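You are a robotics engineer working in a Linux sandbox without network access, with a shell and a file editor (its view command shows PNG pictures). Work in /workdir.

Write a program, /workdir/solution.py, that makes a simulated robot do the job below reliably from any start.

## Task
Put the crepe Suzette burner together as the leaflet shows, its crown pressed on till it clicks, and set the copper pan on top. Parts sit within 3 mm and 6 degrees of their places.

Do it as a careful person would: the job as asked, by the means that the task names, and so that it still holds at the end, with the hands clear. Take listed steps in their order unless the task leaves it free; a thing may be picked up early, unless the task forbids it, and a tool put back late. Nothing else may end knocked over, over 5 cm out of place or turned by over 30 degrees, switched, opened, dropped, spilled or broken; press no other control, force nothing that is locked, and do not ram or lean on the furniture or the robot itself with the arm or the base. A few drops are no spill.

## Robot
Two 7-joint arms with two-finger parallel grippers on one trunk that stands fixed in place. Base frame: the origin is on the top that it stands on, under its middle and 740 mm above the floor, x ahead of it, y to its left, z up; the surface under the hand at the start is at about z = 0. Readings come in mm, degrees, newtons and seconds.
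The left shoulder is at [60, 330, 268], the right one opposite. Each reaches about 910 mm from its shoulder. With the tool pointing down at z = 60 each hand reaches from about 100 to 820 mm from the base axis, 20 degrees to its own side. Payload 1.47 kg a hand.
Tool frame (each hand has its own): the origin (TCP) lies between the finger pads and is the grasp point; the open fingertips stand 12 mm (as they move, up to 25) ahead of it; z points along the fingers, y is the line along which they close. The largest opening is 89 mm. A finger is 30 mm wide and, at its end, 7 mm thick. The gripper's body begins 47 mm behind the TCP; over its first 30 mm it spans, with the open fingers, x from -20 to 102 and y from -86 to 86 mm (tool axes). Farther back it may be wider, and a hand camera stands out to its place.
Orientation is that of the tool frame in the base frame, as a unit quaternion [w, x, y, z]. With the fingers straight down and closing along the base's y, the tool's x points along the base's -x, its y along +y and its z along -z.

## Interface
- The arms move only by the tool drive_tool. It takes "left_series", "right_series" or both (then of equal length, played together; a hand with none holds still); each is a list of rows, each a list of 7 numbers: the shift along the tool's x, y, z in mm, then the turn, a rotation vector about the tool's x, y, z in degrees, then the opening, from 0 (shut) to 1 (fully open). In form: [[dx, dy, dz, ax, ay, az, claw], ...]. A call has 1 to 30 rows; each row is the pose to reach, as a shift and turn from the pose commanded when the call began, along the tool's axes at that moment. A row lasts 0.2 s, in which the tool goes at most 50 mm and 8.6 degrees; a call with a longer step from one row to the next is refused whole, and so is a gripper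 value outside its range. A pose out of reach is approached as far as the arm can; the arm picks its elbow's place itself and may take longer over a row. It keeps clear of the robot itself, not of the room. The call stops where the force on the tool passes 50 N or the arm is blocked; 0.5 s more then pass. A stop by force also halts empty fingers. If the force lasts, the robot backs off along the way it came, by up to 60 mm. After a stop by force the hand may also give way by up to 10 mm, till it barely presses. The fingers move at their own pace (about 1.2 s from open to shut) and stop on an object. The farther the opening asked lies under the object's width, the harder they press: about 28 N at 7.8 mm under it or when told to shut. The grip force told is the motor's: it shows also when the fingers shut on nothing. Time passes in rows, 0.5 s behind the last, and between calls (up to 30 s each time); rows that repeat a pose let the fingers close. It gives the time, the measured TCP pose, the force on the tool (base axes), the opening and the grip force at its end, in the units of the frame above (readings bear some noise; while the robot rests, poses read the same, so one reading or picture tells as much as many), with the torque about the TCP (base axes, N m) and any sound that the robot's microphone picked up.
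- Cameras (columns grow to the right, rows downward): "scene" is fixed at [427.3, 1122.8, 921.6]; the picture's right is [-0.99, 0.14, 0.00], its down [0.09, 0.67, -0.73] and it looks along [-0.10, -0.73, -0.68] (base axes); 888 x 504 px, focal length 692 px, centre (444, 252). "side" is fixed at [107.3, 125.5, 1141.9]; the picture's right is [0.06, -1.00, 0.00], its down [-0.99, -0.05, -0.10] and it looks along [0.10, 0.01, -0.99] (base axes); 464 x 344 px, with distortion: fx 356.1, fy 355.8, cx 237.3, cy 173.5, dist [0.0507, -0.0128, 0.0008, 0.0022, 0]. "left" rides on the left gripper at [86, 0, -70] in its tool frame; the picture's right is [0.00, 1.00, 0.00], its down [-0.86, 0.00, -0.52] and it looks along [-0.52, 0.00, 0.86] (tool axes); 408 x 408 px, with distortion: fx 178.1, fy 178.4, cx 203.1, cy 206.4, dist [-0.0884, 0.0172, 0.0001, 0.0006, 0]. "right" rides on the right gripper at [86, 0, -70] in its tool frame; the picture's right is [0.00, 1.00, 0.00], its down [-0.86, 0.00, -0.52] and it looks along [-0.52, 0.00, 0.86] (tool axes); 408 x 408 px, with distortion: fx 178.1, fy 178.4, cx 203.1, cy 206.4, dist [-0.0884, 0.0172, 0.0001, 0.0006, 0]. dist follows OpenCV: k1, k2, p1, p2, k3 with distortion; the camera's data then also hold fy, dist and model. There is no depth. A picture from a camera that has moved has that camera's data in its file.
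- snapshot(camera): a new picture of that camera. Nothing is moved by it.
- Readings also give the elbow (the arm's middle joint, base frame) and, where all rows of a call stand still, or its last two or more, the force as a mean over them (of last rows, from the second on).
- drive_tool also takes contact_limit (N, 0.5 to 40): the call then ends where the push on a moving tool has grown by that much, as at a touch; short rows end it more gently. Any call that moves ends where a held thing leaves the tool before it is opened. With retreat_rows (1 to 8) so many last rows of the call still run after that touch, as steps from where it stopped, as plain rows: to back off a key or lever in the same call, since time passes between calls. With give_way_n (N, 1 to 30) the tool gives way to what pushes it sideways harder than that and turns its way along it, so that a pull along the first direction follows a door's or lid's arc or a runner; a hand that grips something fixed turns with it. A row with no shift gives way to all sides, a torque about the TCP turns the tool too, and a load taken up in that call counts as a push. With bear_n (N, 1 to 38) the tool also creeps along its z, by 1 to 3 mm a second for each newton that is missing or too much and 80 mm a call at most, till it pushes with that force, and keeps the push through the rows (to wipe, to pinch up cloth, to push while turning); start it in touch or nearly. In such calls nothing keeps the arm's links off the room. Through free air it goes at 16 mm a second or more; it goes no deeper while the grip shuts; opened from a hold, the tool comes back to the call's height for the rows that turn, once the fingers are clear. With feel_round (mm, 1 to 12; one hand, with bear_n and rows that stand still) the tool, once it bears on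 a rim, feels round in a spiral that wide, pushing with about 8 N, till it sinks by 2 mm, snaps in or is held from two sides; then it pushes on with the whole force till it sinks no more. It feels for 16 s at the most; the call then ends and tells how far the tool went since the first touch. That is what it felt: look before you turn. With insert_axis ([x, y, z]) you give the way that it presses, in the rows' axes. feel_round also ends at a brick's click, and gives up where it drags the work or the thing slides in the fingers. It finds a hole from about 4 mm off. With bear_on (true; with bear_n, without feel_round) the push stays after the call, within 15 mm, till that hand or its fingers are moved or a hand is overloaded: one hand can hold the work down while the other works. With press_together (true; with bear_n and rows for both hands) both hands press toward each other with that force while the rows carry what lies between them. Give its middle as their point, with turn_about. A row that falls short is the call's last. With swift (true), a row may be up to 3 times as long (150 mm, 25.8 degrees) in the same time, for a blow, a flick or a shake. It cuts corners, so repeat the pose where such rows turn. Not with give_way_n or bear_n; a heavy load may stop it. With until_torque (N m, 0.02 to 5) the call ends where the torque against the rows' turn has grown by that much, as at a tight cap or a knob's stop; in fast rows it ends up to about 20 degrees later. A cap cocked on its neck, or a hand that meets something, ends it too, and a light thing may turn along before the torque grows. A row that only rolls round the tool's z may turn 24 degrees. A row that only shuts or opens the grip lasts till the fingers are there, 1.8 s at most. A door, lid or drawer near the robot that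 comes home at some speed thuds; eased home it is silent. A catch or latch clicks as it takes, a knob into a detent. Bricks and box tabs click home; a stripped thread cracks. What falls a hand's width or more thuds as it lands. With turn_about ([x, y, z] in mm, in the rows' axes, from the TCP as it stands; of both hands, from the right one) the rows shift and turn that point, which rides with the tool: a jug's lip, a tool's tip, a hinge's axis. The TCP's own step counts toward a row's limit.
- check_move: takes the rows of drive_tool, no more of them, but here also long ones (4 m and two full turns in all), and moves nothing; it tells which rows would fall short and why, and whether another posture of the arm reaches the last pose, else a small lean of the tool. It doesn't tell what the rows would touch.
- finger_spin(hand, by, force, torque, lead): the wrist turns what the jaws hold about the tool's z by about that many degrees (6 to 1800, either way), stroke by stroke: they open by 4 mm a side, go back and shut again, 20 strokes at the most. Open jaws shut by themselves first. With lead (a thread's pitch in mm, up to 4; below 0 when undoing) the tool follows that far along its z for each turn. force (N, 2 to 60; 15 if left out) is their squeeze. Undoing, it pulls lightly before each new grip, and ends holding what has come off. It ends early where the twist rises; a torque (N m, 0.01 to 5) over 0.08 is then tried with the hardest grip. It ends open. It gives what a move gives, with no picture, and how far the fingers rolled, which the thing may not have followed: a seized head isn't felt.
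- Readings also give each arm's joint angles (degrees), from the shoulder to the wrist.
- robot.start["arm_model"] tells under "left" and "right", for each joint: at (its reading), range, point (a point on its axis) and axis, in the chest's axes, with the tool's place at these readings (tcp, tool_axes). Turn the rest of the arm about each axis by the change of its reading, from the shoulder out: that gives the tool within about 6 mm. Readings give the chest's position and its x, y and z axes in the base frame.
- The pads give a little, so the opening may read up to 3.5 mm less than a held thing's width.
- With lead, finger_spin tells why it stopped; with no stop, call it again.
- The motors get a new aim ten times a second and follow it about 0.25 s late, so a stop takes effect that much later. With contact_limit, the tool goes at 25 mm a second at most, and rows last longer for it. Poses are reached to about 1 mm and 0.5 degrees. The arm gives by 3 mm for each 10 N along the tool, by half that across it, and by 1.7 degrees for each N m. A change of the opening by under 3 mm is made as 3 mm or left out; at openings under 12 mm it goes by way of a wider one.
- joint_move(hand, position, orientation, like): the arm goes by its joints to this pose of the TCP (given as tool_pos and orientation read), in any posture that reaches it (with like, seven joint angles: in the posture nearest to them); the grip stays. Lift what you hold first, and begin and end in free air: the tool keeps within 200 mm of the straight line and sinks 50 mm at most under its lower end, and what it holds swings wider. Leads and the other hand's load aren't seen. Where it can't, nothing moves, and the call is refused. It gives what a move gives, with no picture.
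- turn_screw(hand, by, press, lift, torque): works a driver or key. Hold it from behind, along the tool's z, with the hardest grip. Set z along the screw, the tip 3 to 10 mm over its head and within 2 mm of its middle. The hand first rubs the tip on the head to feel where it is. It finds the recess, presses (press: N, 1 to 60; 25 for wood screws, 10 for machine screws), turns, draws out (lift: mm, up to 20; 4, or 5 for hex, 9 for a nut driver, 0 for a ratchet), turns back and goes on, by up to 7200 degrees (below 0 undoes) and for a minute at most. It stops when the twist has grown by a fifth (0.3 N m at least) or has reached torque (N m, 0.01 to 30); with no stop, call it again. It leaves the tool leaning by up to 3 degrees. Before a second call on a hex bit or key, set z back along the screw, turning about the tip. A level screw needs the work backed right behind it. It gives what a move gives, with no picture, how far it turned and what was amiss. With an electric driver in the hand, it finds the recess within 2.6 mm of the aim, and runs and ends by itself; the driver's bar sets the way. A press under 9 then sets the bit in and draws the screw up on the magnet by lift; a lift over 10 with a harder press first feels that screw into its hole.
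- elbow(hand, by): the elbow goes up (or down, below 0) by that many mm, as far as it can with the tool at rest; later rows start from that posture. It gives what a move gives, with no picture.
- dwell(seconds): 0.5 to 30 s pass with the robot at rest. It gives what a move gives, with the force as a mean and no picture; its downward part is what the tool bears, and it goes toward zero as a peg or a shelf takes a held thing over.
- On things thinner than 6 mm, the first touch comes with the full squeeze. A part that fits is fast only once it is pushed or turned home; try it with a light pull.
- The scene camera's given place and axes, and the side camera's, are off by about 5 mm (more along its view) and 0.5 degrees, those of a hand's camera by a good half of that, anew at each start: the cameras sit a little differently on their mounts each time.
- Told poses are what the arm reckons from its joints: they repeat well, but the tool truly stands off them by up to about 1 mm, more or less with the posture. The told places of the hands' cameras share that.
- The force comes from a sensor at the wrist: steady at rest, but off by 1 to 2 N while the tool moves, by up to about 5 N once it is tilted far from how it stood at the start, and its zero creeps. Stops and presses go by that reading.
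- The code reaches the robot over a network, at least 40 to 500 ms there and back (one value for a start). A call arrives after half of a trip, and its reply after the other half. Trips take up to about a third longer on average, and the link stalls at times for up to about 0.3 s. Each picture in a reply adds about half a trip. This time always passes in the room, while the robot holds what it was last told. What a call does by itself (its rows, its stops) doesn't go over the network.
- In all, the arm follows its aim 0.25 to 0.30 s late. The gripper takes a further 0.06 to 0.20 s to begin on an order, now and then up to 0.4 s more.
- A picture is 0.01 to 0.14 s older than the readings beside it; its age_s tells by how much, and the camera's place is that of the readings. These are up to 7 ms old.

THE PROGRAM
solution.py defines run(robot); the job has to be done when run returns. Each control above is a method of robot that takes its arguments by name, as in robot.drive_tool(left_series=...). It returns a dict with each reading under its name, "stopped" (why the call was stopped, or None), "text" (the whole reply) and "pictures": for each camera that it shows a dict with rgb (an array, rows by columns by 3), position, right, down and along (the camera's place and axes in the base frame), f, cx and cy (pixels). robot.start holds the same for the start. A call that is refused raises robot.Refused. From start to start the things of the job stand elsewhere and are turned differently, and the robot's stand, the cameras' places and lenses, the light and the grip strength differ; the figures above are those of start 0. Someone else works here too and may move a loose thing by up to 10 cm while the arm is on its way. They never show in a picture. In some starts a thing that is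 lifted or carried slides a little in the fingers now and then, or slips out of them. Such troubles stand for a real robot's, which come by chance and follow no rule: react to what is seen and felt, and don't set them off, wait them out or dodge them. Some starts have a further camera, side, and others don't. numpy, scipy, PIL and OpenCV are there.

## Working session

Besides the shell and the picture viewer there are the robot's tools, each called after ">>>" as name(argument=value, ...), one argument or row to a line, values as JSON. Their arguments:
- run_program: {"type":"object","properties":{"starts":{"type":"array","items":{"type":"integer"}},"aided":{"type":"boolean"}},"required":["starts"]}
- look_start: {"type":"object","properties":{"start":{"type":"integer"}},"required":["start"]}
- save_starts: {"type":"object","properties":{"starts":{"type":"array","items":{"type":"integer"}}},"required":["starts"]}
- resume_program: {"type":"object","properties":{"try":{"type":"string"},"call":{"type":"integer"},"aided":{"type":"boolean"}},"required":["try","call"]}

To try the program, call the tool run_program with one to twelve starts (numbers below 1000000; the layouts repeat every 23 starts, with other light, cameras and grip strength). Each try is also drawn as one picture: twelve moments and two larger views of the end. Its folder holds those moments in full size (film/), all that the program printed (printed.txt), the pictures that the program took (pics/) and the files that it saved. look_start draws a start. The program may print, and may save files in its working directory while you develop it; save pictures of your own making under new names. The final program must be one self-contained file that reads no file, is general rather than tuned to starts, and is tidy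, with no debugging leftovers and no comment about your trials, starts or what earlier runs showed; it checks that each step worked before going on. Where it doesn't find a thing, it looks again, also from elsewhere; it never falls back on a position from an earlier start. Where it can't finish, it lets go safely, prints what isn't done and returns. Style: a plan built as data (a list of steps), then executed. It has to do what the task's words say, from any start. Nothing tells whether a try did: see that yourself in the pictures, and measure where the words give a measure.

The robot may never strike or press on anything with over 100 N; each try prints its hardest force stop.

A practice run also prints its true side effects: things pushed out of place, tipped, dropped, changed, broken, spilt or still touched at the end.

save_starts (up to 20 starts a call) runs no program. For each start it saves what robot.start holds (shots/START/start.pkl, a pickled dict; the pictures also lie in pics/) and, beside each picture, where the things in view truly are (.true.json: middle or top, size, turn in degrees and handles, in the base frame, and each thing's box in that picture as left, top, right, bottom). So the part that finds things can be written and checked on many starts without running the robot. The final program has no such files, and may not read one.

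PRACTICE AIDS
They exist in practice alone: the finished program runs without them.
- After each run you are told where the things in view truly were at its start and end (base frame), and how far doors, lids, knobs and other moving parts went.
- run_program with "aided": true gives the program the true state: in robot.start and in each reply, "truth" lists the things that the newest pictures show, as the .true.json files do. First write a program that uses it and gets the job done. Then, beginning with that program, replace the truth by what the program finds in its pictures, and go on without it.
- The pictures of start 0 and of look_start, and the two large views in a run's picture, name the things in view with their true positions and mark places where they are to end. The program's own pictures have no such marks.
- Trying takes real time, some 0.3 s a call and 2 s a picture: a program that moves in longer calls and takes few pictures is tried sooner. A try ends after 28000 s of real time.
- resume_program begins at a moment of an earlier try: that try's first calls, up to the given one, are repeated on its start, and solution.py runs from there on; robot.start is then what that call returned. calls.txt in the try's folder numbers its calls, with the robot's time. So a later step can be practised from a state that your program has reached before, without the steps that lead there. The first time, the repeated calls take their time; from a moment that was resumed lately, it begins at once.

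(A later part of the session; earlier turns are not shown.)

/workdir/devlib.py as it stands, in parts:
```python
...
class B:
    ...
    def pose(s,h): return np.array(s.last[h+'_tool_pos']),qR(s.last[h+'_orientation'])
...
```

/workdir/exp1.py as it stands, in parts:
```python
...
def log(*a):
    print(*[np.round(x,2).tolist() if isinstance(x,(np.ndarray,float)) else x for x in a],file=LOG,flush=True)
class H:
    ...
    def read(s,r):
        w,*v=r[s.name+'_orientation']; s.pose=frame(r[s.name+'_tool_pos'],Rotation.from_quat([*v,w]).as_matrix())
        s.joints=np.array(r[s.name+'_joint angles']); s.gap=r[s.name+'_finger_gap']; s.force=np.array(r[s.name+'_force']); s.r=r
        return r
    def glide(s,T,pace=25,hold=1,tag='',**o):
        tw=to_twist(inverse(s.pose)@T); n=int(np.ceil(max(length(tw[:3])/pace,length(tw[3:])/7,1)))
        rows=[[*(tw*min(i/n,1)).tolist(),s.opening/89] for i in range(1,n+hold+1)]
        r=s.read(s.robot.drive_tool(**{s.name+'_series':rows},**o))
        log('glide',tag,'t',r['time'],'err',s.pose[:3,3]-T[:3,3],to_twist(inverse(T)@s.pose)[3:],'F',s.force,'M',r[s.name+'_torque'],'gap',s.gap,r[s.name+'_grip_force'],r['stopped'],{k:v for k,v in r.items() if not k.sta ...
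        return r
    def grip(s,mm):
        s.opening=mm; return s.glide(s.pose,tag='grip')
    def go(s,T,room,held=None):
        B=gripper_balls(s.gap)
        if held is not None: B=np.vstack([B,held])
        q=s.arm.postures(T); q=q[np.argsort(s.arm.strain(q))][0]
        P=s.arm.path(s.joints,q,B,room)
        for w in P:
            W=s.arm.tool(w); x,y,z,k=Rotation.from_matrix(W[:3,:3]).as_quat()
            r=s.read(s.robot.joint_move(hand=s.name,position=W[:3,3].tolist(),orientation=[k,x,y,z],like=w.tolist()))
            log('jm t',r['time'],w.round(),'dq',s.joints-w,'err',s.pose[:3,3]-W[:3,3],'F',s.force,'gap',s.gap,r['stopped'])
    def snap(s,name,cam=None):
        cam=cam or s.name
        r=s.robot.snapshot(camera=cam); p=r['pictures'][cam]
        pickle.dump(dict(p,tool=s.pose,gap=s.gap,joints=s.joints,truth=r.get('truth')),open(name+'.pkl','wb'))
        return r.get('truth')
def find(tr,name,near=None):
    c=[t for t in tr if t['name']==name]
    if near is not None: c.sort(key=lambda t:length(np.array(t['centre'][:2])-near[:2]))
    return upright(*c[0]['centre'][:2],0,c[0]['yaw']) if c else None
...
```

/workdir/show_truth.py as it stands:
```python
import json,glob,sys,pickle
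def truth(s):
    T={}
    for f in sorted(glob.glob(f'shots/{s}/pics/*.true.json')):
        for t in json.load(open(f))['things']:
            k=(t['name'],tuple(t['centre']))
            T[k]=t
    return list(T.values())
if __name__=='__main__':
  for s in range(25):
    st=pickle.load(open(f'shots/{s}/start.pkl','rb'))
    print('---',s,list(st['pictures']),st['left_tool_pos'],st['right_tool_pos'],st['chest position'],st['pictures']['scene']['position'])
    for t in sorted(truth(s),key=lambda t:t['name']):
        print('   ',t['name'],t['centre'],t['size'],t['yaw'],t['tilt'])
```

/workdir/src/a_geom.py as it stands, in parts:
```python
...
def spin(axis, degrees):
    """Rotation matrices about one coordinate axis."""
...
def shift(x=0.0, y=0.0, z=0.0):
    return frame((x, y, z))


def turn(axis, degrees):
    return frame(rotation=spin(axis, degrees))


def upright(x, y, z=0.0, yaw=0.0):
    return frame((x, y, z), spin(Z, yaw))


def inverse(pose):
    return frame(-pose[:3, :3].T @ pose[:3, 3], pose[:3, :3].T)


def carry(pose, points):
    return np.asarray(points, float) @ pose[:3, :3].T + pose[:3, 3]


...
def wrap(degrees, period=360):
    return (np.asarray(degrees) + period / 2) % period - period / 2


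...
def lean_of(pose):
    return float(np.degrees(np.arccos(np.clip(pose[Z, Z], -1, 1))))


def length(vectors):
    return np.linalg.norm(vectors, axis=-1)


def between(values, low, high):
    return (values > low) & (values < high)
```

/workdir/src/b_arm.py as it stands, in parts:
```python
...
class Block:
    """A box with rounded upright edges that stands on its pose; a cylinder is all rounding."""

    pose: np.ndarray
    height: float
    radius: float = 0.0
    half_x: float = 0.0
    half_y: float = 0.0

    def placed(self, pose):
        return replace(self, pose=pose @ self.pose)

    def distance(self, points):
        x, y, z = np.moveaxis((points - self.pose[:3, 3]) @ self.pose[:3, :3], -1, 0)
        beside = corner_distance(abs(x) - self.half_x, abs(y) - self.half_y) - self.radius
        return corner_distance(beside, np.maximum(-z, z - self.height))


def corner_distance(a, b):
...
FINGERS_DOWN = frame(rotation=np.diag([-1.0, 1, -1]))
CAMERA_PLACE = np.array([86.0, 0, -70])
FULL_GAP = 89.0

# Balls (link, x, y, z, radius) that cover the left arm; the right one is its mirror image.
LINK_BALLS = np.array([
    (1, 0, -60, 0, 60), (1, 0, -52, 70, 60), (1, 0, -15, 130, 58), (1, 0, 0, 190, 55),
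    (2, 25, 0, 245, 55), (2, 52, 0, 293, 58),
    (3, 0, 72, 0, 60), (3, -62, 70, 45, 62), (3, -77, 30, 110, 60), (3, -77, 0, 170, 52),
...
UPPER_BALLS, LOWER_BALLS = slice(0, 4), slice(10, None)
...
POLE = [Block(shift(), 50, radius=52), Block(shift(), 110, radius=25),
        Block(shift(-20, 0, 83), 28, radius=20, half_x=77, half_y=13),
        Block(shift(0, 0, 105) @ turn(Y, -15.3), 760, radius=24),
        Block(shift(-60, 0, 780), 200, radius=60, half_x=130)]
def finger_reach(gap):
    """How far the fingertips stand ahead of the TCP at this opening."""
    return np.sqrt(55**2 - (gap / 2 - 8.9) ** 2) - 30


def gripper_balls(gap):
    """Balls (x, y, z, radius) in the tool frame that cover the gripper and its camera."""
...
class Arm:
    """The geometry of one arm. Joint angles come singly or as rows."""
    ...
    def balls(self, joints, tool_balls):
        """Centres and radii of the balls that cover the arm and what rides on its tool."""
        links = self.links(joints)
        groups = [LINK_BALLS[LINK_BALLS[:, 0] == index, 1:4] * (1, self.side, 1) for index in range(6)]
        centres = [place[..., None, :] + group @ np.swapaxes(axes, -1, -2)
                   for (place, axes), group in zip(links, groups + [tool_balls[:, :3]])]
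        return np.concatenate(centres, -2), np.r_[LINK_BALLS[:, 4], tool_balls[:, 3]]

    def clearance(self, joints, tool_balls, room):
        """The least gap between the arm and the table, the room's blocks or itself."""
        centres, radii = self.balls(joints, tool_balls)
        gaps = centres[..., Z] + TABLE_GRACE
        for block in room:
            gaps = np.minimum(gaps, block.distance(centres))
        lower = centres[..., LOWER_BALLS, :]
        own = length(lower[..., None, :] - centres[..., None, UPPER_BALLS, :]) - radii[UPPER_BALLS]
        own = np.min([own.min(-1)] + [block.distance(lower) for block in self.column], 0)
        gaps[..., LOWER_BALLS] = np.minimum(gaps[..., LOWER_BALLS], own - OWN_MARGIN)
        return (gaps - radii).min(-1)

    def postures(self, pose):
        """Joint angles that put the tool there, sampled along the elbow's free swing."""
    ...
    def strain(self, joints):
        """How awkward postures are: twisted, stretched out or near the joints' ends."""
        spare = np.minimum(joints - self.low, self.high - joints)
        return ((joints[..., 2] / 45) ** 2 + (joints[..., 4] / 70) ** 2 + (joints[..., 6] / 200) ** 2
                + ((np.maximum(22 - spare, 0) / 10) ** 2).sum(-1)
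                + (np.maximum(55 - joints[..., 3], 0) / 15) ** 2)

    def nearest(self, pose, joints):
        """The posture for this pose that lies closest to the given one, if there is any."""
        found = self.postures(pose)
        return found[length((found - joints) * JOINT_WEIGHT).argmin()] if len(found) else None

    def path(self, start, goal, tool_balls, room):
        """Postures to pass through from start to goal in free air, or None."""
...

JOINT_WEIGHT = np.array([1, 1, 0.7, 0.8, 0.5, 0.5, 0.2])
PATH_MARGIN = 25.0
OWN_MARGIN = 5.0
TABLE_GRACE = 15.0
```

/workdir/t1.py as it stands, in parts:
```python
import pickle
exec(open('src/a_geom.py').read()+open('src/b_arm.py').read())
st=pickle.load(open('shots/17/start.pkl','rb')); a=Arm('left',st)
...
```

```bash
cd /workdir && python - <<'E'
s=open('src/b_arm.py').read()
s=s.replace('''    half_y: float = 0.0

''','''    half_y: float = 0.0
    bore: float = 0.0

''')
s=s.replace('''- self.radius
        return''','''- self.radius
        if self.bore:
            beside = np.maximum(beside, self.bore - np.hypot(x, y))
        return''')
s=s.replace("gaps = centres[..., Z] + TABLE_GRACE","gaps = centres[..., Z] + np.where(radii <= 10, FINGERTIP_GRACE, 0)")
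s=s.replace('''JOINT_WEIGHT = np.array([1, 1, 0.7, 0.8, 0.5, 0.5, 0.2])
PATH_MARGIN = 25.0
OWN_MARGIN = 5.0
TABLE_GRACE = 15.0
''','').rstrip()+'\n'
s=s.replace('''FULL_GAP = 89.0
''','''FULL_GAP = 89.0
JOINT_WEIGHT = np.array([1, 1, 0.7, 0.8, 0.5, 0.5, 0.2])
PATH_MARGIN = 25.0      # kept from everything on the way
OWN_MARGIN = 5.0        # added where an arm comes near itself
FINGERTIP_GRACE = 18.0  # fingertips may come this much nearer to the table
''')
open('src/b_arm.py','w').write(s)
E
cat > src/c_parts.py <<'E'


# ----------------------------------------------------------------------------
# The things on the table. Each has its own frame, with z = 0 under its foot.
# ----------------------------------------------------------------------------

EDGE_STEP = 2.5


def circle(radius, z, x=0.0, y=0.0, arc=(0, 360)):
    """Edge samples: rows of a point and the edge's direction there."""
    count = max(8, round(np.radians(arc[1] - arc[0]) * radius / EDGE_STEP))
    angle = np.radians(arc[0] + (np.arange(count) + 0.5) / count * (arc[1] - arc[0]))
    cos, sin = np.cos(angle), np.sin(angle)
    return np.c_[x + radius * cos, y + radius * sin, z + 0 * angle, -sin, cos, 0 * angle]


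def line(start, end):
    span = np.subtract(end, start, dtype=float)
    count = max(2, round(length(span) / EDGE_STEP * 1.5))
    share = np.arange(1, count + 1)[:, None] / (count + 1)
    return np.c_[start + share * span, np.tile(span / length(span), (count, 1))]


def plate(outline, half):
    """The edges of a plate with this outline in x and z."""
    sides = [line((a[0], y, a[1]), (b[0], y, b[1])) for a, b in zip(outline, outline[1:]) for y in (-half, half)]
    return np.vstack(sides + [line((x, -half, z), (x, half, z)) for x, z in outline])


def box(x0, x1, half, z0, z1):
    return plate([(x0, z0), (x0, z1), (x1, z1), (x1, z0), (x0, z0)], half)


def moved(pose, edges):
    return np.c_[carry(pose, edges[:, :3]), edges[:, 3:] @ pose[:3, :3].T]


@dataclass
class Grasp:
    tool: np.ndarray  # the tool's pose in the part's frame
    width: float
    opening: float
    cost: float


def pinches(place, width, opening, tilts=(0, 15, -15, 30, -30), cost=0.0):
    """Grasps whose fingertips reach down to `place` and close along its y, upright or leaning."""
    grasps = []
    for tilt in tilts:
        lean = np.sin(np.radians(tilt))
        tool = place @ shift(z=(15 - 20 * abs(lean)) * abs(lean)) @ turn(Y, tilt) @ turn(Z, 180) @ FINGERS_DOWN
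        tool = tool @ shift(-20 * lean, 0, -finger_reach(width))
        grasps.append(Grasp(tool, width, opening, cost + abs(tilt) / 12 + (tilt < 0)))
    return grasps


@dataclass(eq=False)
class Shape:
    name: str
    edges: np.ndarray
    solid: object       # solid(x, y, z) is true inside the thing
    bulk: list          # blocks that enclose it
    drums: tuple = ()   # upright cylinders (radius, bottom, top), whose outline depends on the view
    period: float = 360  # it looks and fits the same after a turn by so much; 0 if it is round
    grasps: list = ()


def base_shape():
    post = plate([(-14.5, 16), (-9.6, 71.8)], 7.35), plate([(14.5, 16), (9.6, 71.8)], 7.35)
    notch = plate([(-4.55, 64.8), (4.55, 64.8)], 7.35)
    rings = [circle(*ring) for ring in ((84.6, 1.8), (84.8, 12), (80.9, 16), (56, 16), (53.4, 24),
                                        (31.1, 24), (31.1, 32.2), (27.3, 32.2))]

    def solid(x, y, z):
        r = np.hypot(x, y)
        body = z < np.interp(r, [53.4, 56, 56.1, 80.9, 84.8, 84.9], [24, 22, 16, 16, 12, -99])
        top = np.interp(abs(x), [4.55, 7.6, 9.6, 14.5, 14.6], [64.8, 71.8, 71.8, 16, -99])
        return (z > 1.8) & (body | between(r, 27.3, 31.1) & (z < 32.2) | between(y, -69.8, -55.1) & (z < top))

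    return Shape("burner base", np.vstack(rings + [moved(shift(0, -62.45), np.vstack([*post, notch]))]), solid,
                 [Block(shift(), 16, 85), Block(shift(), 24, 56), Block(shift(), 32, 31, bore=26),
                  Block(shift(0, -62.5), 72, half_x=12, half_y=7.5)])


def cup_shape():
    def solid(x, y, z):
        r = np.hypot(x, y)
        return (r < 25) & between(z, 0, np.where(r > 21.85, 36, 5.6))

    return Shape("fuel cup", np.vstack([circle(25, 36), circle(21.85, 36), circle(25, 0), circle(21.85, 5.6)]),
                 solid, [Block(shift(), 36, 25)], [(25, 2, 35)], 0, pinches(shift(z=12), 50, 70))


def wick_shape():
    def solid(x, y, z):
        return between(z, 0, np.interp(np.hypot(x, y), [5.2, 7, 7.1, 21, 21.1], [54, 51, 26, 26, -99]))

    return Shape("wick block", np.vstack([circle(21, 26), circle(20.5, 0.5), circle(7, 26), circle(5.2, 54)]),
                 solid, [Block(shift(), 26, 21), Block(shift(), 54, 7)], [(21, 3, 25), (7, 27, 51)], 0,
                 pinches(shift(z=34), 14, 34))


def dots(radius, z):
    return [circle(radius, z, *(spin(Z, angle) @ (18.57, 0, 0))[:2]) for angle in range(0, 360, 30)]


def crown_shape():
    def solid(x, y, z):
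        return between(np.hypot(x, y), 7.8, 29) & between(z, 0, 14)

    return Shape("burner crown", np.vstack([circle(29, 14), circle(29, 0), circle(7.8, 14)]), solid,
                 [Block(shift(), 14, 29)], [(29, 1, 13)], 0, pinches(shift(z=2.5), 58, 78))


def regulator_shape():
    """The disc lies at the origin and the arm runs along x."""
    edges = [circle(25, z, arc=(10, 350)) for z in (0, 3.1)] + dots(2.54, 3.1)
    edges += [circle(11.57, 11), circle(7.64, 11), circle(11.57, 3.1), box(84.1, 119.7, 7.7, 0, 14)]
    edges += [line((26, y, z), (83, y, z)) for y in (-3.7, 3.7) for z in (0, 3.1)]

    def solid(x, y, z):
        r = np.hypot(x, y)
        return ((between(r, 7.64, 25) | between(x, 20, 90) & (abs(y) < 3.7)) & between(z, 0, 3.1)
                | between(r, 7.64, 11.57) & between(z, 0, 11)
                | between(x, 84.1, 119.7) & (abs(y) < 7.7) & between(z, 0, 14))

    grasps = pinches(upright(100, 0, 3, 180), 15.4, 36) + pinches(upright(100, 0, 3, 0), 15.4, 36, cost=3)
    for yaw in range(0, 360, 30):
        if abs(wrap(yaw, 180)) < 70:
            grasps += pinches(upright(0, 0, 4.8, yaw), 23.1, 40, cost=3)
    return Shape("flame regulator", np.vstack(edges), solid,
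                 [Block(shift(), 3, 25), Block(shift(), 11, 11.6), Block(shift(55), 3, half_x=35, half_y=4),
                  Block(shift(102), 14, half_x=18, half_y=7.7)], grasps=grasps)


NOTCHES = (90, -30, 210)


def guard_shape():
    """The window faces -y, as the base's post does."""
    edges = []
    for radius in (57, 60):
        edges += [circle(radius, 0, arc=(-73, 253)), circle(radius, 62, arc=(-103, -77))]
        edges += [line((x, -np.sqrt(radius**2 - x**2), 0), (x, -np.sqrt(radius**2 - x**2), 62)) for x in (-15, 15)]
        edges += [circle(radius, 84, arc=(angle + 5, angle + 115)) for angle in NOTCHES]
    notch = moved(turn(Z, 90) @ shift(0, -58.3), plate([(-4.5, 84), (-4.5, 70), (4.5, 70), (4.5, 84)], 1.5))
    edges += [moved(turn(Z, angle), notch) for angle in NOTCHES]

    def solid(x, y, z):
        in_notch = (abs(wrap(np.degrees(np.arctan2(y, x)) - 90, 120)) < 4.4) & (z > 70)
        in_window = (abs(x) < 15) & (y < 0) & (z < 62)
        return between(np.hypot(x, y), 57, 60) & between(z, 0, 84) & ~in_notch & ~in_window

    grasps = [grasp for angle in NOTCHES for offset in (30, 60, 90) for way in (90, -90)
              for grasp in pinches(turn(Z, angle + offset) @ upright(57.5, 0, 60, way), 5, 26, (0, 15, -15))]
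    return Shape("wind guard", np.vstack(edges), solid, [Block(shift(), 84, 60, bore=57)], [(60, 2, 83)],
                 grasps=grasps)


def support_shape():
    """The slot that straddles the guard's wall lies at the origin, the tall tip along x."""
    outline = [(-15.4, 0), (-15.4, 17.4), (-34.5, 30.8), (-34.5, 42.35), (17.4, 42.35), (22.5, 49.1),
               (28.8, 49.1), (28.8, 32.8), (15.4, 17.4), (15.4, 0)]

    def solid(x, y, z):
        top = np.interp(x, [17.4, 22.5], [42.35, 49.1])
        bottom = np.interp(x, [-34.5, -15.4, -15.3, 15.3, 15.4, 28.8], [30.8, 17.4, 0, 0, 17.4, 32.8])
        return (abs(y) < 4) & between(x, -34.5, 28.8) & between(z, bottom, top)

    grasps = [grasp for yaw in (0, 180) for grasp in pinches(upright(0, 0, 33, yaw), 8, 22)]
    return Shape("pan support", plate(outline, 4), solid,
                 [Block(shift(-3, 0, 17), 30, half_x=32, half_y=4), Block(shift(), 17, half_x=15, half_y=4)],
                 grasps=grasps)


def rack_shape():
    def solid(x, y, z):
        return (abs(x) < 30) & (abs(y) < 65) & between(z, 0, 16)

    return Shape("slotted block", box(-30, 30, 65, 0, 16), solid, [Block(shift(), 16, half_x=30, half_y=65)],
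                 period=180)


def pan_shape():
    """The bowl lies at the origin and the handle runs along x."""
    handle = [(91, 23), (112, 35), (200, 43), (200, 34.6), (112, 26.6), (95, 17)]

    def solid(x, y, z):
        r = np.hypot(x, y)
        return ((r < 89.8) & between(z - np.interp(r, [69, 89.8], [2, 27]), -3, 0)
                | (abs(y) < 7.4) & between(x, 89, 200) & between(z - np.interp(x, [89, 112, 200], [22, 35, 43]), -8.4, 0))

    grasps = pinches(upright(120, 0, 10, 180), 14.8, 36) + pinches(upright(120, 0, 10, 0), 14.8, 36, cost=2)
    return Shape("copper pan", np.vstack([circle(89.8, 27), circle(69, 2), plate(handle, 7.4)]), solid,
                 [Block(shift(), 28, 90), Block(shift(145, 0, 20), 24, half_x=55, half_y=7.4)], grasps=grasps)


def leaflet_shape():
    """A board that leans back towards y. Behind it there is a wall, with odds and ends along it."""
    slope = shift(0, -93) @ turn(X, -35)

    def solid(x, y, z):
        return (abs(x) < 210) & (y < 93) & between(z, 0, (y + 93) * 1.428)

    edges = [line((-210, 0, z), (210, 0, z)) for z in (0, 322)] + [line((x, 0, 0), (x, 0, 322)) for x in (-210, 210)]
    bulk = [Block(slope @ shift(0, 76), 325, half_x=212, half_y=80), Block(shift(0, 590), 2000, half_x=2000, half_y=500)]
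    bulk += [Block(shift(x, 50), 140, half_x=150, half_y=70) for x in (-600, 550)]
    return Shape("leaflet", moved(slope, np.vstack(edges)), solid, bulk)


BASE, CUP, WICK, CROWN, REGULATOR = base_shape(), cup_shape(), wick_shape(), crown_shape(), regulator_shape()
GUARD, SUPPORT, RACK, PAN, LEAFLET = guard_shape(), support_shape(), rack_shape(), pan_shape(), leaflet_shape()
E
cat > src/e_reach.py <<'E'


# ----------------------------------------------------------------------------
# Choosing how an arm takes a part and sets it down
# ----------------------------------------------------------------------------

@dataclass
class Stance:
    cost: float
    tool: np.ndarray    # the tool's pose at the foot of an upright stroke
    joints: np.ndarray  # the posture at its top


def crowding(clearance):
    return np.where(clearance < 3, np.inf, (np.maximum(22 - clearance, 0) / 8) ** 2)


def stance(arm, tool, rise, balls, room, limit=np.inf, like=None):
    """The best way to work an upright stroke that ends at this pose, if one costs less than limit."""
    options = arm.postures(tool)
    costs = arm.strain(options)
    if like is not None:
        costs = costs + length((options - like) * JOINT_WEIGHT) / 60
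    order = np.argsort(costs)[:60:2]
    order = order[costs[order] < limit]
    if not len(order):
        return None
    costs = costs[order] + crowding(arm.clearance(options[order], balls, room))
    if costs.min() >= limit:
        return None
    stroke = [options[order[costs.argmin()]]]
    for height in np.linspace(0, rise, 4)[1:]:
        joints = arm.nearest(shift(z=height) @ tool, stroke[-1])
        if joints is None or abs(joints - stroke[-1]).max() > 28:
            return None
        stroke.append(joints)
    stroke = np.array(stroke)
    cost = max(costs.min(), (arm.strain(stroke) + crowding(arm.clearance(stroke, balls, room))).max())
    return Stance(cost, tool, stroke[-1]) if cost < limit else None


def best_stance(arm, tools, rise, balls, room, limit=np.inf, like=None):
    best = None
    for tool in tools:
        best = stance(arm, tool, rise, balls, room, best.cost if best else limit, like) or best
    return best


def turns_of(shape, pose):
    """All the poses that come to the same for this shape."""
    return [pose @ turn(Z, yaw) for yaw in np.arange(0, 360, shape.period or 15)]
E
cat > devtruth.py <<'E'
def truth_pose(t):
    n=t['name']; P=upright(*t['centre'][:2],0,t['yaw'])
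    if n=='flame regulator': return REGULATOR,P@shift(0,47.5)@turn(Z,-90)
    if n=='copper pan': return PAN,P@shift(-55)
    if n=='pan support': return SUPPORT,P@shift(2.5,0,4)
    S={'burner base':BASE,'fuel cup':CUP,'wick block':WICK,'burner crown':CROWN,'copper wind guard':GUARD,'slotted block':RACK,'leaflet':LEAFLET}.get(n)
    return S,P
E
cat > feas.py <<'E'
import pickle,time,sys
exec(''.join(open(f).read() for f in 'src/a_geom.py src/b_arm.py src/c_parts.py src/e_reach.py devtruth.py'.split()))
from show_truth import truth
seats=[(CUP,shift(z=24),80),(WICK,shift(z=30),70),(CROWN,shift(z=52),60),(REGULATOR,upright(0,0,65,-90),50),(GUARD,shift(z=16),95)]+[(SUPPORT,turn(Z,a)@shift(58.5,0,69),60) for a in NOTCHES]+[(PAN,shift(z=111),50)]
for s in range(23):
    st=pickle.load(open(f'shots/{s}/start.pkl','rb')); arms=[Arm(h,st) for h in('left','right')]
    T=[list(truth_pose(t)) for t in truth(s)]; T=[t for t in T if t[0]]
    base=[t for t in T if t[0] is BASE][0][1]; o=[];t0=time.time(); done=[]
    for shape,seat,rise in seats:
        me=[t for t in T if t[0] is shape and not any(t is d for d in done)]
        if not me: o.append('?'); continue
        me=me[0]; res=[]
        for a,b in (arms,arms[::-1]):
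            room=POLE+b.column+[k.placed(t[1]) for t in T if t is not me for k in t[0].bulk]
            best=(np.inf,None); anyp=anyq=False
            for g in sorted(shape.grasps,key=lambda g:g.cost):
                lim=min(best[0],40)-g.cost
                if lim<=0: break
                B=gripper_balls(g.opening)
                p=best_stance(a,[P@g.tool for P in turns_of(shape,me[1])],110,B,room,lim)
                q=best_stance(a,[P@g.tool for P in turns_of(shape,base@seat)],rise,gripper_balls(g.width+12),[k for k in room],lim)
                anyp|=bool(p); anyq|=bool(q)
                if p and q and p.cost+q.cost+g.cost<best[0]: best=(p.cost+q.cost+g.cost,g)
            res.append(f"{best[0]:.0f}"+('t' if lean_of(best[1].tool)<179 else '') if best[1] else 'p' if anyp and not anyq else 'q' if anyq and not anyp else 'x' if anyp else '-')
        o.append(shape.name.split()[-1][:3]+' '+'/'.join(res)); me[1]=base@seat; done.append(me)
    print(s,'  '.join(o),f'{time.time()-t0:.0f}s',flush=True)
E
python feas.py
```

```text
0 cup 6t/5t  blo 6t/q  cro 4t/4t  reg 2/1  gua 2t/1  sup 9t/q  sup 6t/q  sup 10t/q  pan q/3 3s
1 cup 4t/6t  blo 8t/7t  cro 6t/5t  reg 2/5  gua 1/4t  sup 7t/11t  sup 8t/9t  sup 7t/11t  pan -/p 4s
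2 cup 7t/q  blo 6t/9t  cro 3/q  reg 8/1  gua 0/1  sup 7t/q  sup 7t/q  sup 9t/q  pan 6t/2t 3s
3 cup 5t/4  blo 6t/q  cro 5t/11t  reg 6t/7t  gua 2/1  sup 10t/9t  sup 8t/x  sup 6t/x  pan 4t/1 3s
4 cup 4/5t  blo 5/7t  cro 4/5t  reg 8/10t  gua 0/2t  sup 8t/7t  sup 8t/9t  sup 7t/10t  pan q/2 3s
5 cup 4/7t  blo 6t/6t  cro 3/4t  reg 1/6t  gua 1/4t  sup 6t/9t  sup 6t/8t  sup 9t/7t  pan q/3 3s
6 cup 9t/4t  blo 7t/5  cro 3/7t  reg 8t/2t  gua 1/0  sup 14t/9t  sup 17t/6t  sup q/8t  pan 5t/1 4s
7 cup 4/q  blo 5/q  cro 3/q  reg 7t/q  gua 1/1  sup 7t/q  sup 9t/q  sup 8t/q  pan 2/2 3s
8 cup 6t/4t  blo 5/6t  cro 4t/4  reg 2/2  gua 1/4t  sup 7t/7t  sup 6t/7t  sup 8t/7t  pan q/3t 3s
9 cup 6t/4  blo 6t/5  cro 7t/3  reg 3t/1  gua 1/3t  sup 7t/7t  sup 8t/7t  sup 9t/7t  pan q/4 3s
10 cup 5t/4  blo 5/q  cro 4t/q  reg 1/q  gua 0/1  sup 9t/x  sup 7t/8t  sup 7t/8t  pan 4t/1 3s
11 cup 5t/4  blo 7t/8t  cro 3/7t  reg 7t/2  gua 1/1  sup 7t/7t  sup 7t/10t  sup 7t/8t  pan q/3t 3s
12 cup 5t/4  blo 6t/q  cro 4t/q  reg 8t/3  gua 1/1  sup 8t/q  sup 8t/q  sup 7t/q  pan 3t/2 3s
13 cup 4/6t  blo 5/7t  cro 7t/4t  reg 1/1  gua 0/1  sup 13t/8t  sup 8t/8t  sup 8t/6t  pan q/4t 3s
14 cup 4t/q  blo 5/6t  cro 3/3  reg 2/1  gua 1/2  sup 9t/9t  sup 8t/8t  sup 7t/9t  pan 3t/2 3s
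15 cup 4t/5t  blo 8/6t  cro 3/4t  reg 1/2  gua q/4t  sup 12t/8t  sup 6t/8t  sup 6t/6t  pan q/4t 4s
16 cup 4/5t  blo 8t/5  cro 3/3  reg 3t/q  gua 1/1  sup 7t/8t  sup 6t/13t  sup 8t/q  pan 4t/0 3s
17 cup 6t/4  blo 6t/q  cro 5t/6t  reg 4/2t  gua 0/1  sup 7t/q  sup 6t/q  sup 8t/q  pan 4t/1 3s
18 cup 4/5t  blo 5/6t  cro 3/8t  reg 2/5t  gua q/1  sup 8t/6t  sup 8t/7t  sup 6t/8t  pan q/1 3s
19 cup 5t/q  blo 7t/5  cro 5t/q  reg 4t/1  gua 1/1  sup 6t/7t  sup 8t/7t  sup 7t/q  pan q/3t 3s
20 cup 7t/5t  blo 7t/5  cro 3/8t  reg 2t/1  gua 1/1  sup 6t/7t  sup 7t/6t  sup 7t/8t  pan 0/3t 3s
21 cup 5t/q  blo 5/7t  cro 3/q  reg 4/2  gua 1/1  sup 9t/8t  sup 8t/9t  sup 7t/9t  pan q/q 3s
22 cup 4t/q  blo 6/5  cro 3/q  reg 3t/1  gua 1/1  sup 6t/7t  sup 6t/7t  sup 7t/8t  pan q/0 3s
```

```bash
cd /workdir && python - <<'E'
s=open('src/b_arm.py').read()
s=s.replace('''    bore: float = 0.0

    def placed(self, pose):
        return replace(self, pose=pose @ self.pose)
''','''    bore: float = 0.0
    trust: float = 1.0       # gaps count so many times over where the block's place is known closely
    least: float = -np.inf   # no gap counts as less, for a place that is only better avoided

    def placed(self, pose, trust=1.0):
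        return replace(self, pose=pose @ self.pose, trust=trust)
''')
s=s.replace("gaps = centres[..., Z] + np.where(radii <= 10, FINGERTIP_GRACE, 0)","gaps = centres[..., Z] - radii + np.where(radii <= 10, FINGERTIP_GRACE, 0)")
s=s.replace("gaps = np.minimum(gaps, block.distance(centres))","gaps = np.minimum(gaps, np.maximum((block.distance(centres) - radii) * block.trust, block.least))")
s=s.replace("own - OWN_MARGIN)\n        return (gaps - radii).min(-1)","own - radii[LOWER_BALLS] - OWN_MARGIN)\n        return gaps.min(-1)")
open('src/b_arm.py','w').write(s)
s=open('src/c_parts.py').read()
s=s.replace("bulk += [Block(shift(x, 50), 140, half_x=150, half_y=70) for x in (-600, 550)]","bulk.append(Block(shift(0, 50), 140, half_x=2000, half_y=80, least=8))")
open('src/c_parts.py','w').write(s)
s=open('exp1.py').read()
s=s[:s.index('    def go(s,T')]+'''    def go(s,q,room,B):
        P=s.arm.path(s.joints,q,B,room)
        for w in P:
            W=s.arm.tool(w); x,y,z,k=Rotation.from_matrix(W[:3,:3]).as_quat()
            log('jm to',w.round(),'from',s.joints.round(),'clear',s.arm.clearance(np.linspace(s.joints,w,30),B,room).min())
            r=s.read(s.robot.joint_move(hand=s.name,position=W[:3,3].tolist(),orientation=[k,x,y,z],like=w.tolist()))
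            log('   t',r['time'],'dq',abs(s.joints-w).max(),'err',s.pose[:3,3]-W[:3,3],'F',s.force,'gap',s.gap,r['stopped'])
'''+s[s.index('    def snap('):s.index('def find(')]
s=s.replace("if not k.startswith(('left_','right_','chest'))","if not k.startswith(('left','right','chest'))").replace("r['stopped'],{","r['stopped'],s.joints.round(),{")
s+='''
seats=[(CUP,shift(z=24),80,16),(WICK,shift(z=30),70,36),(CROWN,shift(z=52),60,38),(REGULATOR,upright(0,0,65,-90),50,26),(GUARD,shift(z=16),95,62)]+[(SUPPORT,turn(Z,a)@shift(58.5,0,69),60,37) for a in NOTCHES]+[(PAN,shift(z=111),50,15)]
def run(robot):
    hands=[H(robot,'left'),H(robot,'right')]; T=[]; done=[]
    def learn(tr):
        for t in tr:
            S,P=truth_pose(t)
            if not S: continue
            m=[k for k in T if k[0] is S and (S is not SUPPORT or length(k[1][:2,3]-P[:2,3])<20)]
            if not m: T.append([S,P])
            elif not any(m[0] is d for d in done): m[0][1]=P
    def obst(h,me=None,other=True):
        o=[k for k in hands if k is not h][0]
        r=POLE+o.arm.column+[k.placed(t[1],4 if t[0] is BASE or any(t is d for d in done) else 1) for t in T if t is not me for k in t[0].bulk]
        if other: r=r+[Block(shift(*(c-(0,0,k))),2*k,k) for c,k in zip(*o.arm.balls(o.joints,gripper_balls(89))) if k>20]
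        return r
    def park(h): h.go(np.array([-55,-45,0,135,0,90,0.]),obst(h),gripper_balls(h.gap))
    learn(robot.start['truth'])
    for h in hands: park(h)
    for c in ('scene','side'): learn(h.snap(c,c))
    for i,(shape,seat,rise,first) in enumerate(seats):
        tag=f'{i}'; me=[t for t in T if t[0] is shape and not any(t is d for d in done)][0]; B=[t for t in T if t[0] is BASE][0]
        for rep in range(3):
            best=(40,); base=B[1]
            for h in hands:
                room=obst(h,me,False)
                for g in sorted(shape.grasps,key=lambda g:g.cost):
                    lim=best[0]-g.cost
                    if lim<=0: break
                    p=best_stance(h.arm,[P@g.tool for P in turns_of(shape,me[1])],110,gripper_balls(g.opening),room,lim)
                    q=p and best_stance(h.arm,[P@g.tool for P in turns_of(shape,base@seat)],rise,gripper_balls(g.width+12),room,lim-p.cost)
                    if q: best=(p.cost+q.cost+g.cost,h,g,p,q)
            c,h,g,p,q=best; log('=====',shape.name,h.name,c,'tilt',180-lean_of(g.tool))
            o=[k for k in hands if k is not h][0]
            if abs(o.joints[0]+55)>3: park(o)
            h.grip(g.opening); h.go(p.joints,obst(h),gripper_balls(g.opening)); was=me[1]; learn(h.snap(tag+'a'))
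            if length(was[:3,3]-me[1][:3,3])<3: break
        G=p.tool; h.glide(shift(z=50)@G); h.snap(tag+'b'); h.glide(G,contact_limit=8); h.grip(0); h.snap(tag+'c'); h.glide(shift(z=110)@G,hold=4); h.snap(tag+'d')
        if shape in(SUPPORT,CROWN,PAN): h.snap(tag+'d_scene','scene')
        held=carry(inverse(g.tool),shape.edges[::5,:3]); me[1]=shift(0,0,-500); done.append(me)
        h.go(q.joints,obst(h,me),np.vstack([gripper_balls(h.gap),np.c_[held,np.full(len(held),3)]])); learn(h.snap(tag+'e'))
        Q=B[1]@inverse(base)@q.tool
        h.glide(shift(z=first)@Q); h.glide(shift(z=first)@Q); h.glide(shift(z=first)@Q); h.snap(tag+'f')
        h.glide(shift(z=-5)@Q,pace=5,contact_limit=8,tag='insert')
        if shape is CROWN: h.snap(tag+'f2'); r=h.glide(h.pose,hold=15,bear_n=30,tag='press'); log(r['text'][:600])
        h.snap(tag+'g'); h.grip(g.width+12); h.glide(shift(z=rise+30)@Q); tr=h.snap(tag+'h'); me[1]=B[1]@seat
        log([(t['name'],t['centre'],t['yaw'],t['tilt'],t['foot_top_z']) for t in tr if length(np.array(t['centre'][:2])-B[1][:2,3])<100 and t['name'].split()[-1] in(shape.name.split()[-1],'base')])
'''
open('exp1.py','w').write(s)
E
cat src/a_geom.py src/b_arm.py src/c_parts.py src/e_reach.py devtruth.py exp1.py > solution.py
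```

```text
(no output)
```

>>> run_program(
  starts=[22],
  aided=true,
)

```text
start 22: the program ran to its end; ended at 277 s after 208 calls; force stops 0; side effects: suzette pan is still touched; picture: runs/009_start22/film.png
truly, at the start (base frame, mm): burner base middle [205.0, 101.0, 36.0], turned -108.0 degrees; fuel cup middle [217.0, 500.0, 18.0], turned 20.0 degrees; wick block middle [472.0, 192.0, 27.0], turned -125.0 degrees; flame regulator middle [420.0, -28.0, 8.0], turned -98.0 degrees; copper wind guard middle [188.0, -102.0, 42.0], turned -159.0 degrees; pan support middle [357.0, 331.0, 29.0], turned -88.0 degrees; pan support middle [402.0, 333.0, 29.0], turned -88.0 degrees; pan support middle [447.0, 335.0, 29.0], turned -88.0 degrees; copper pan middle [437.0, -369.0, 22.0], turned -158.0 degrees; burner crown middle [407.0, 445.0, 7.0], turned 60.0 degrees; slotted block middle [402.0, 331.0, 8.0], turned -88.0 degrees; leaflet middle [631.0, 124.0, 133.0], turned -90.0 degrees
truly, at the end (base frame, mm): burner base middle [204.0, 102.0, 36.0], turned -108.0 degrees; fuel cup middle [203.0, 102.0, 42.0], turned -79.0 degrees; wick block middle [204.0, 102.0, 55.0], turned -116.0 degrees; flame regulator middle [159.0, 117.0, 72.0], turned -107.0 degrees; copper wind guard middle [73.0, -152.0, 42.0], turned -136.0 degrees; pan support middle [317.0, 99.0, 4.0], turned -80.0 degrees; pan support middle [113.0, 10.0, 26.0], turned -137.0 degrees; pan support middle [159.0, 203.0, 4.0], turned 25.0 degrees; copper pan middle [152.0, -38.0, 31.0], turned -174.0 degrees; burner crown middle [203.0, 102.0, 57.0], turned -63.0 degrees; slotted block middle [401.0, 331.0, 8.0], turned -88.0 degrees
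```

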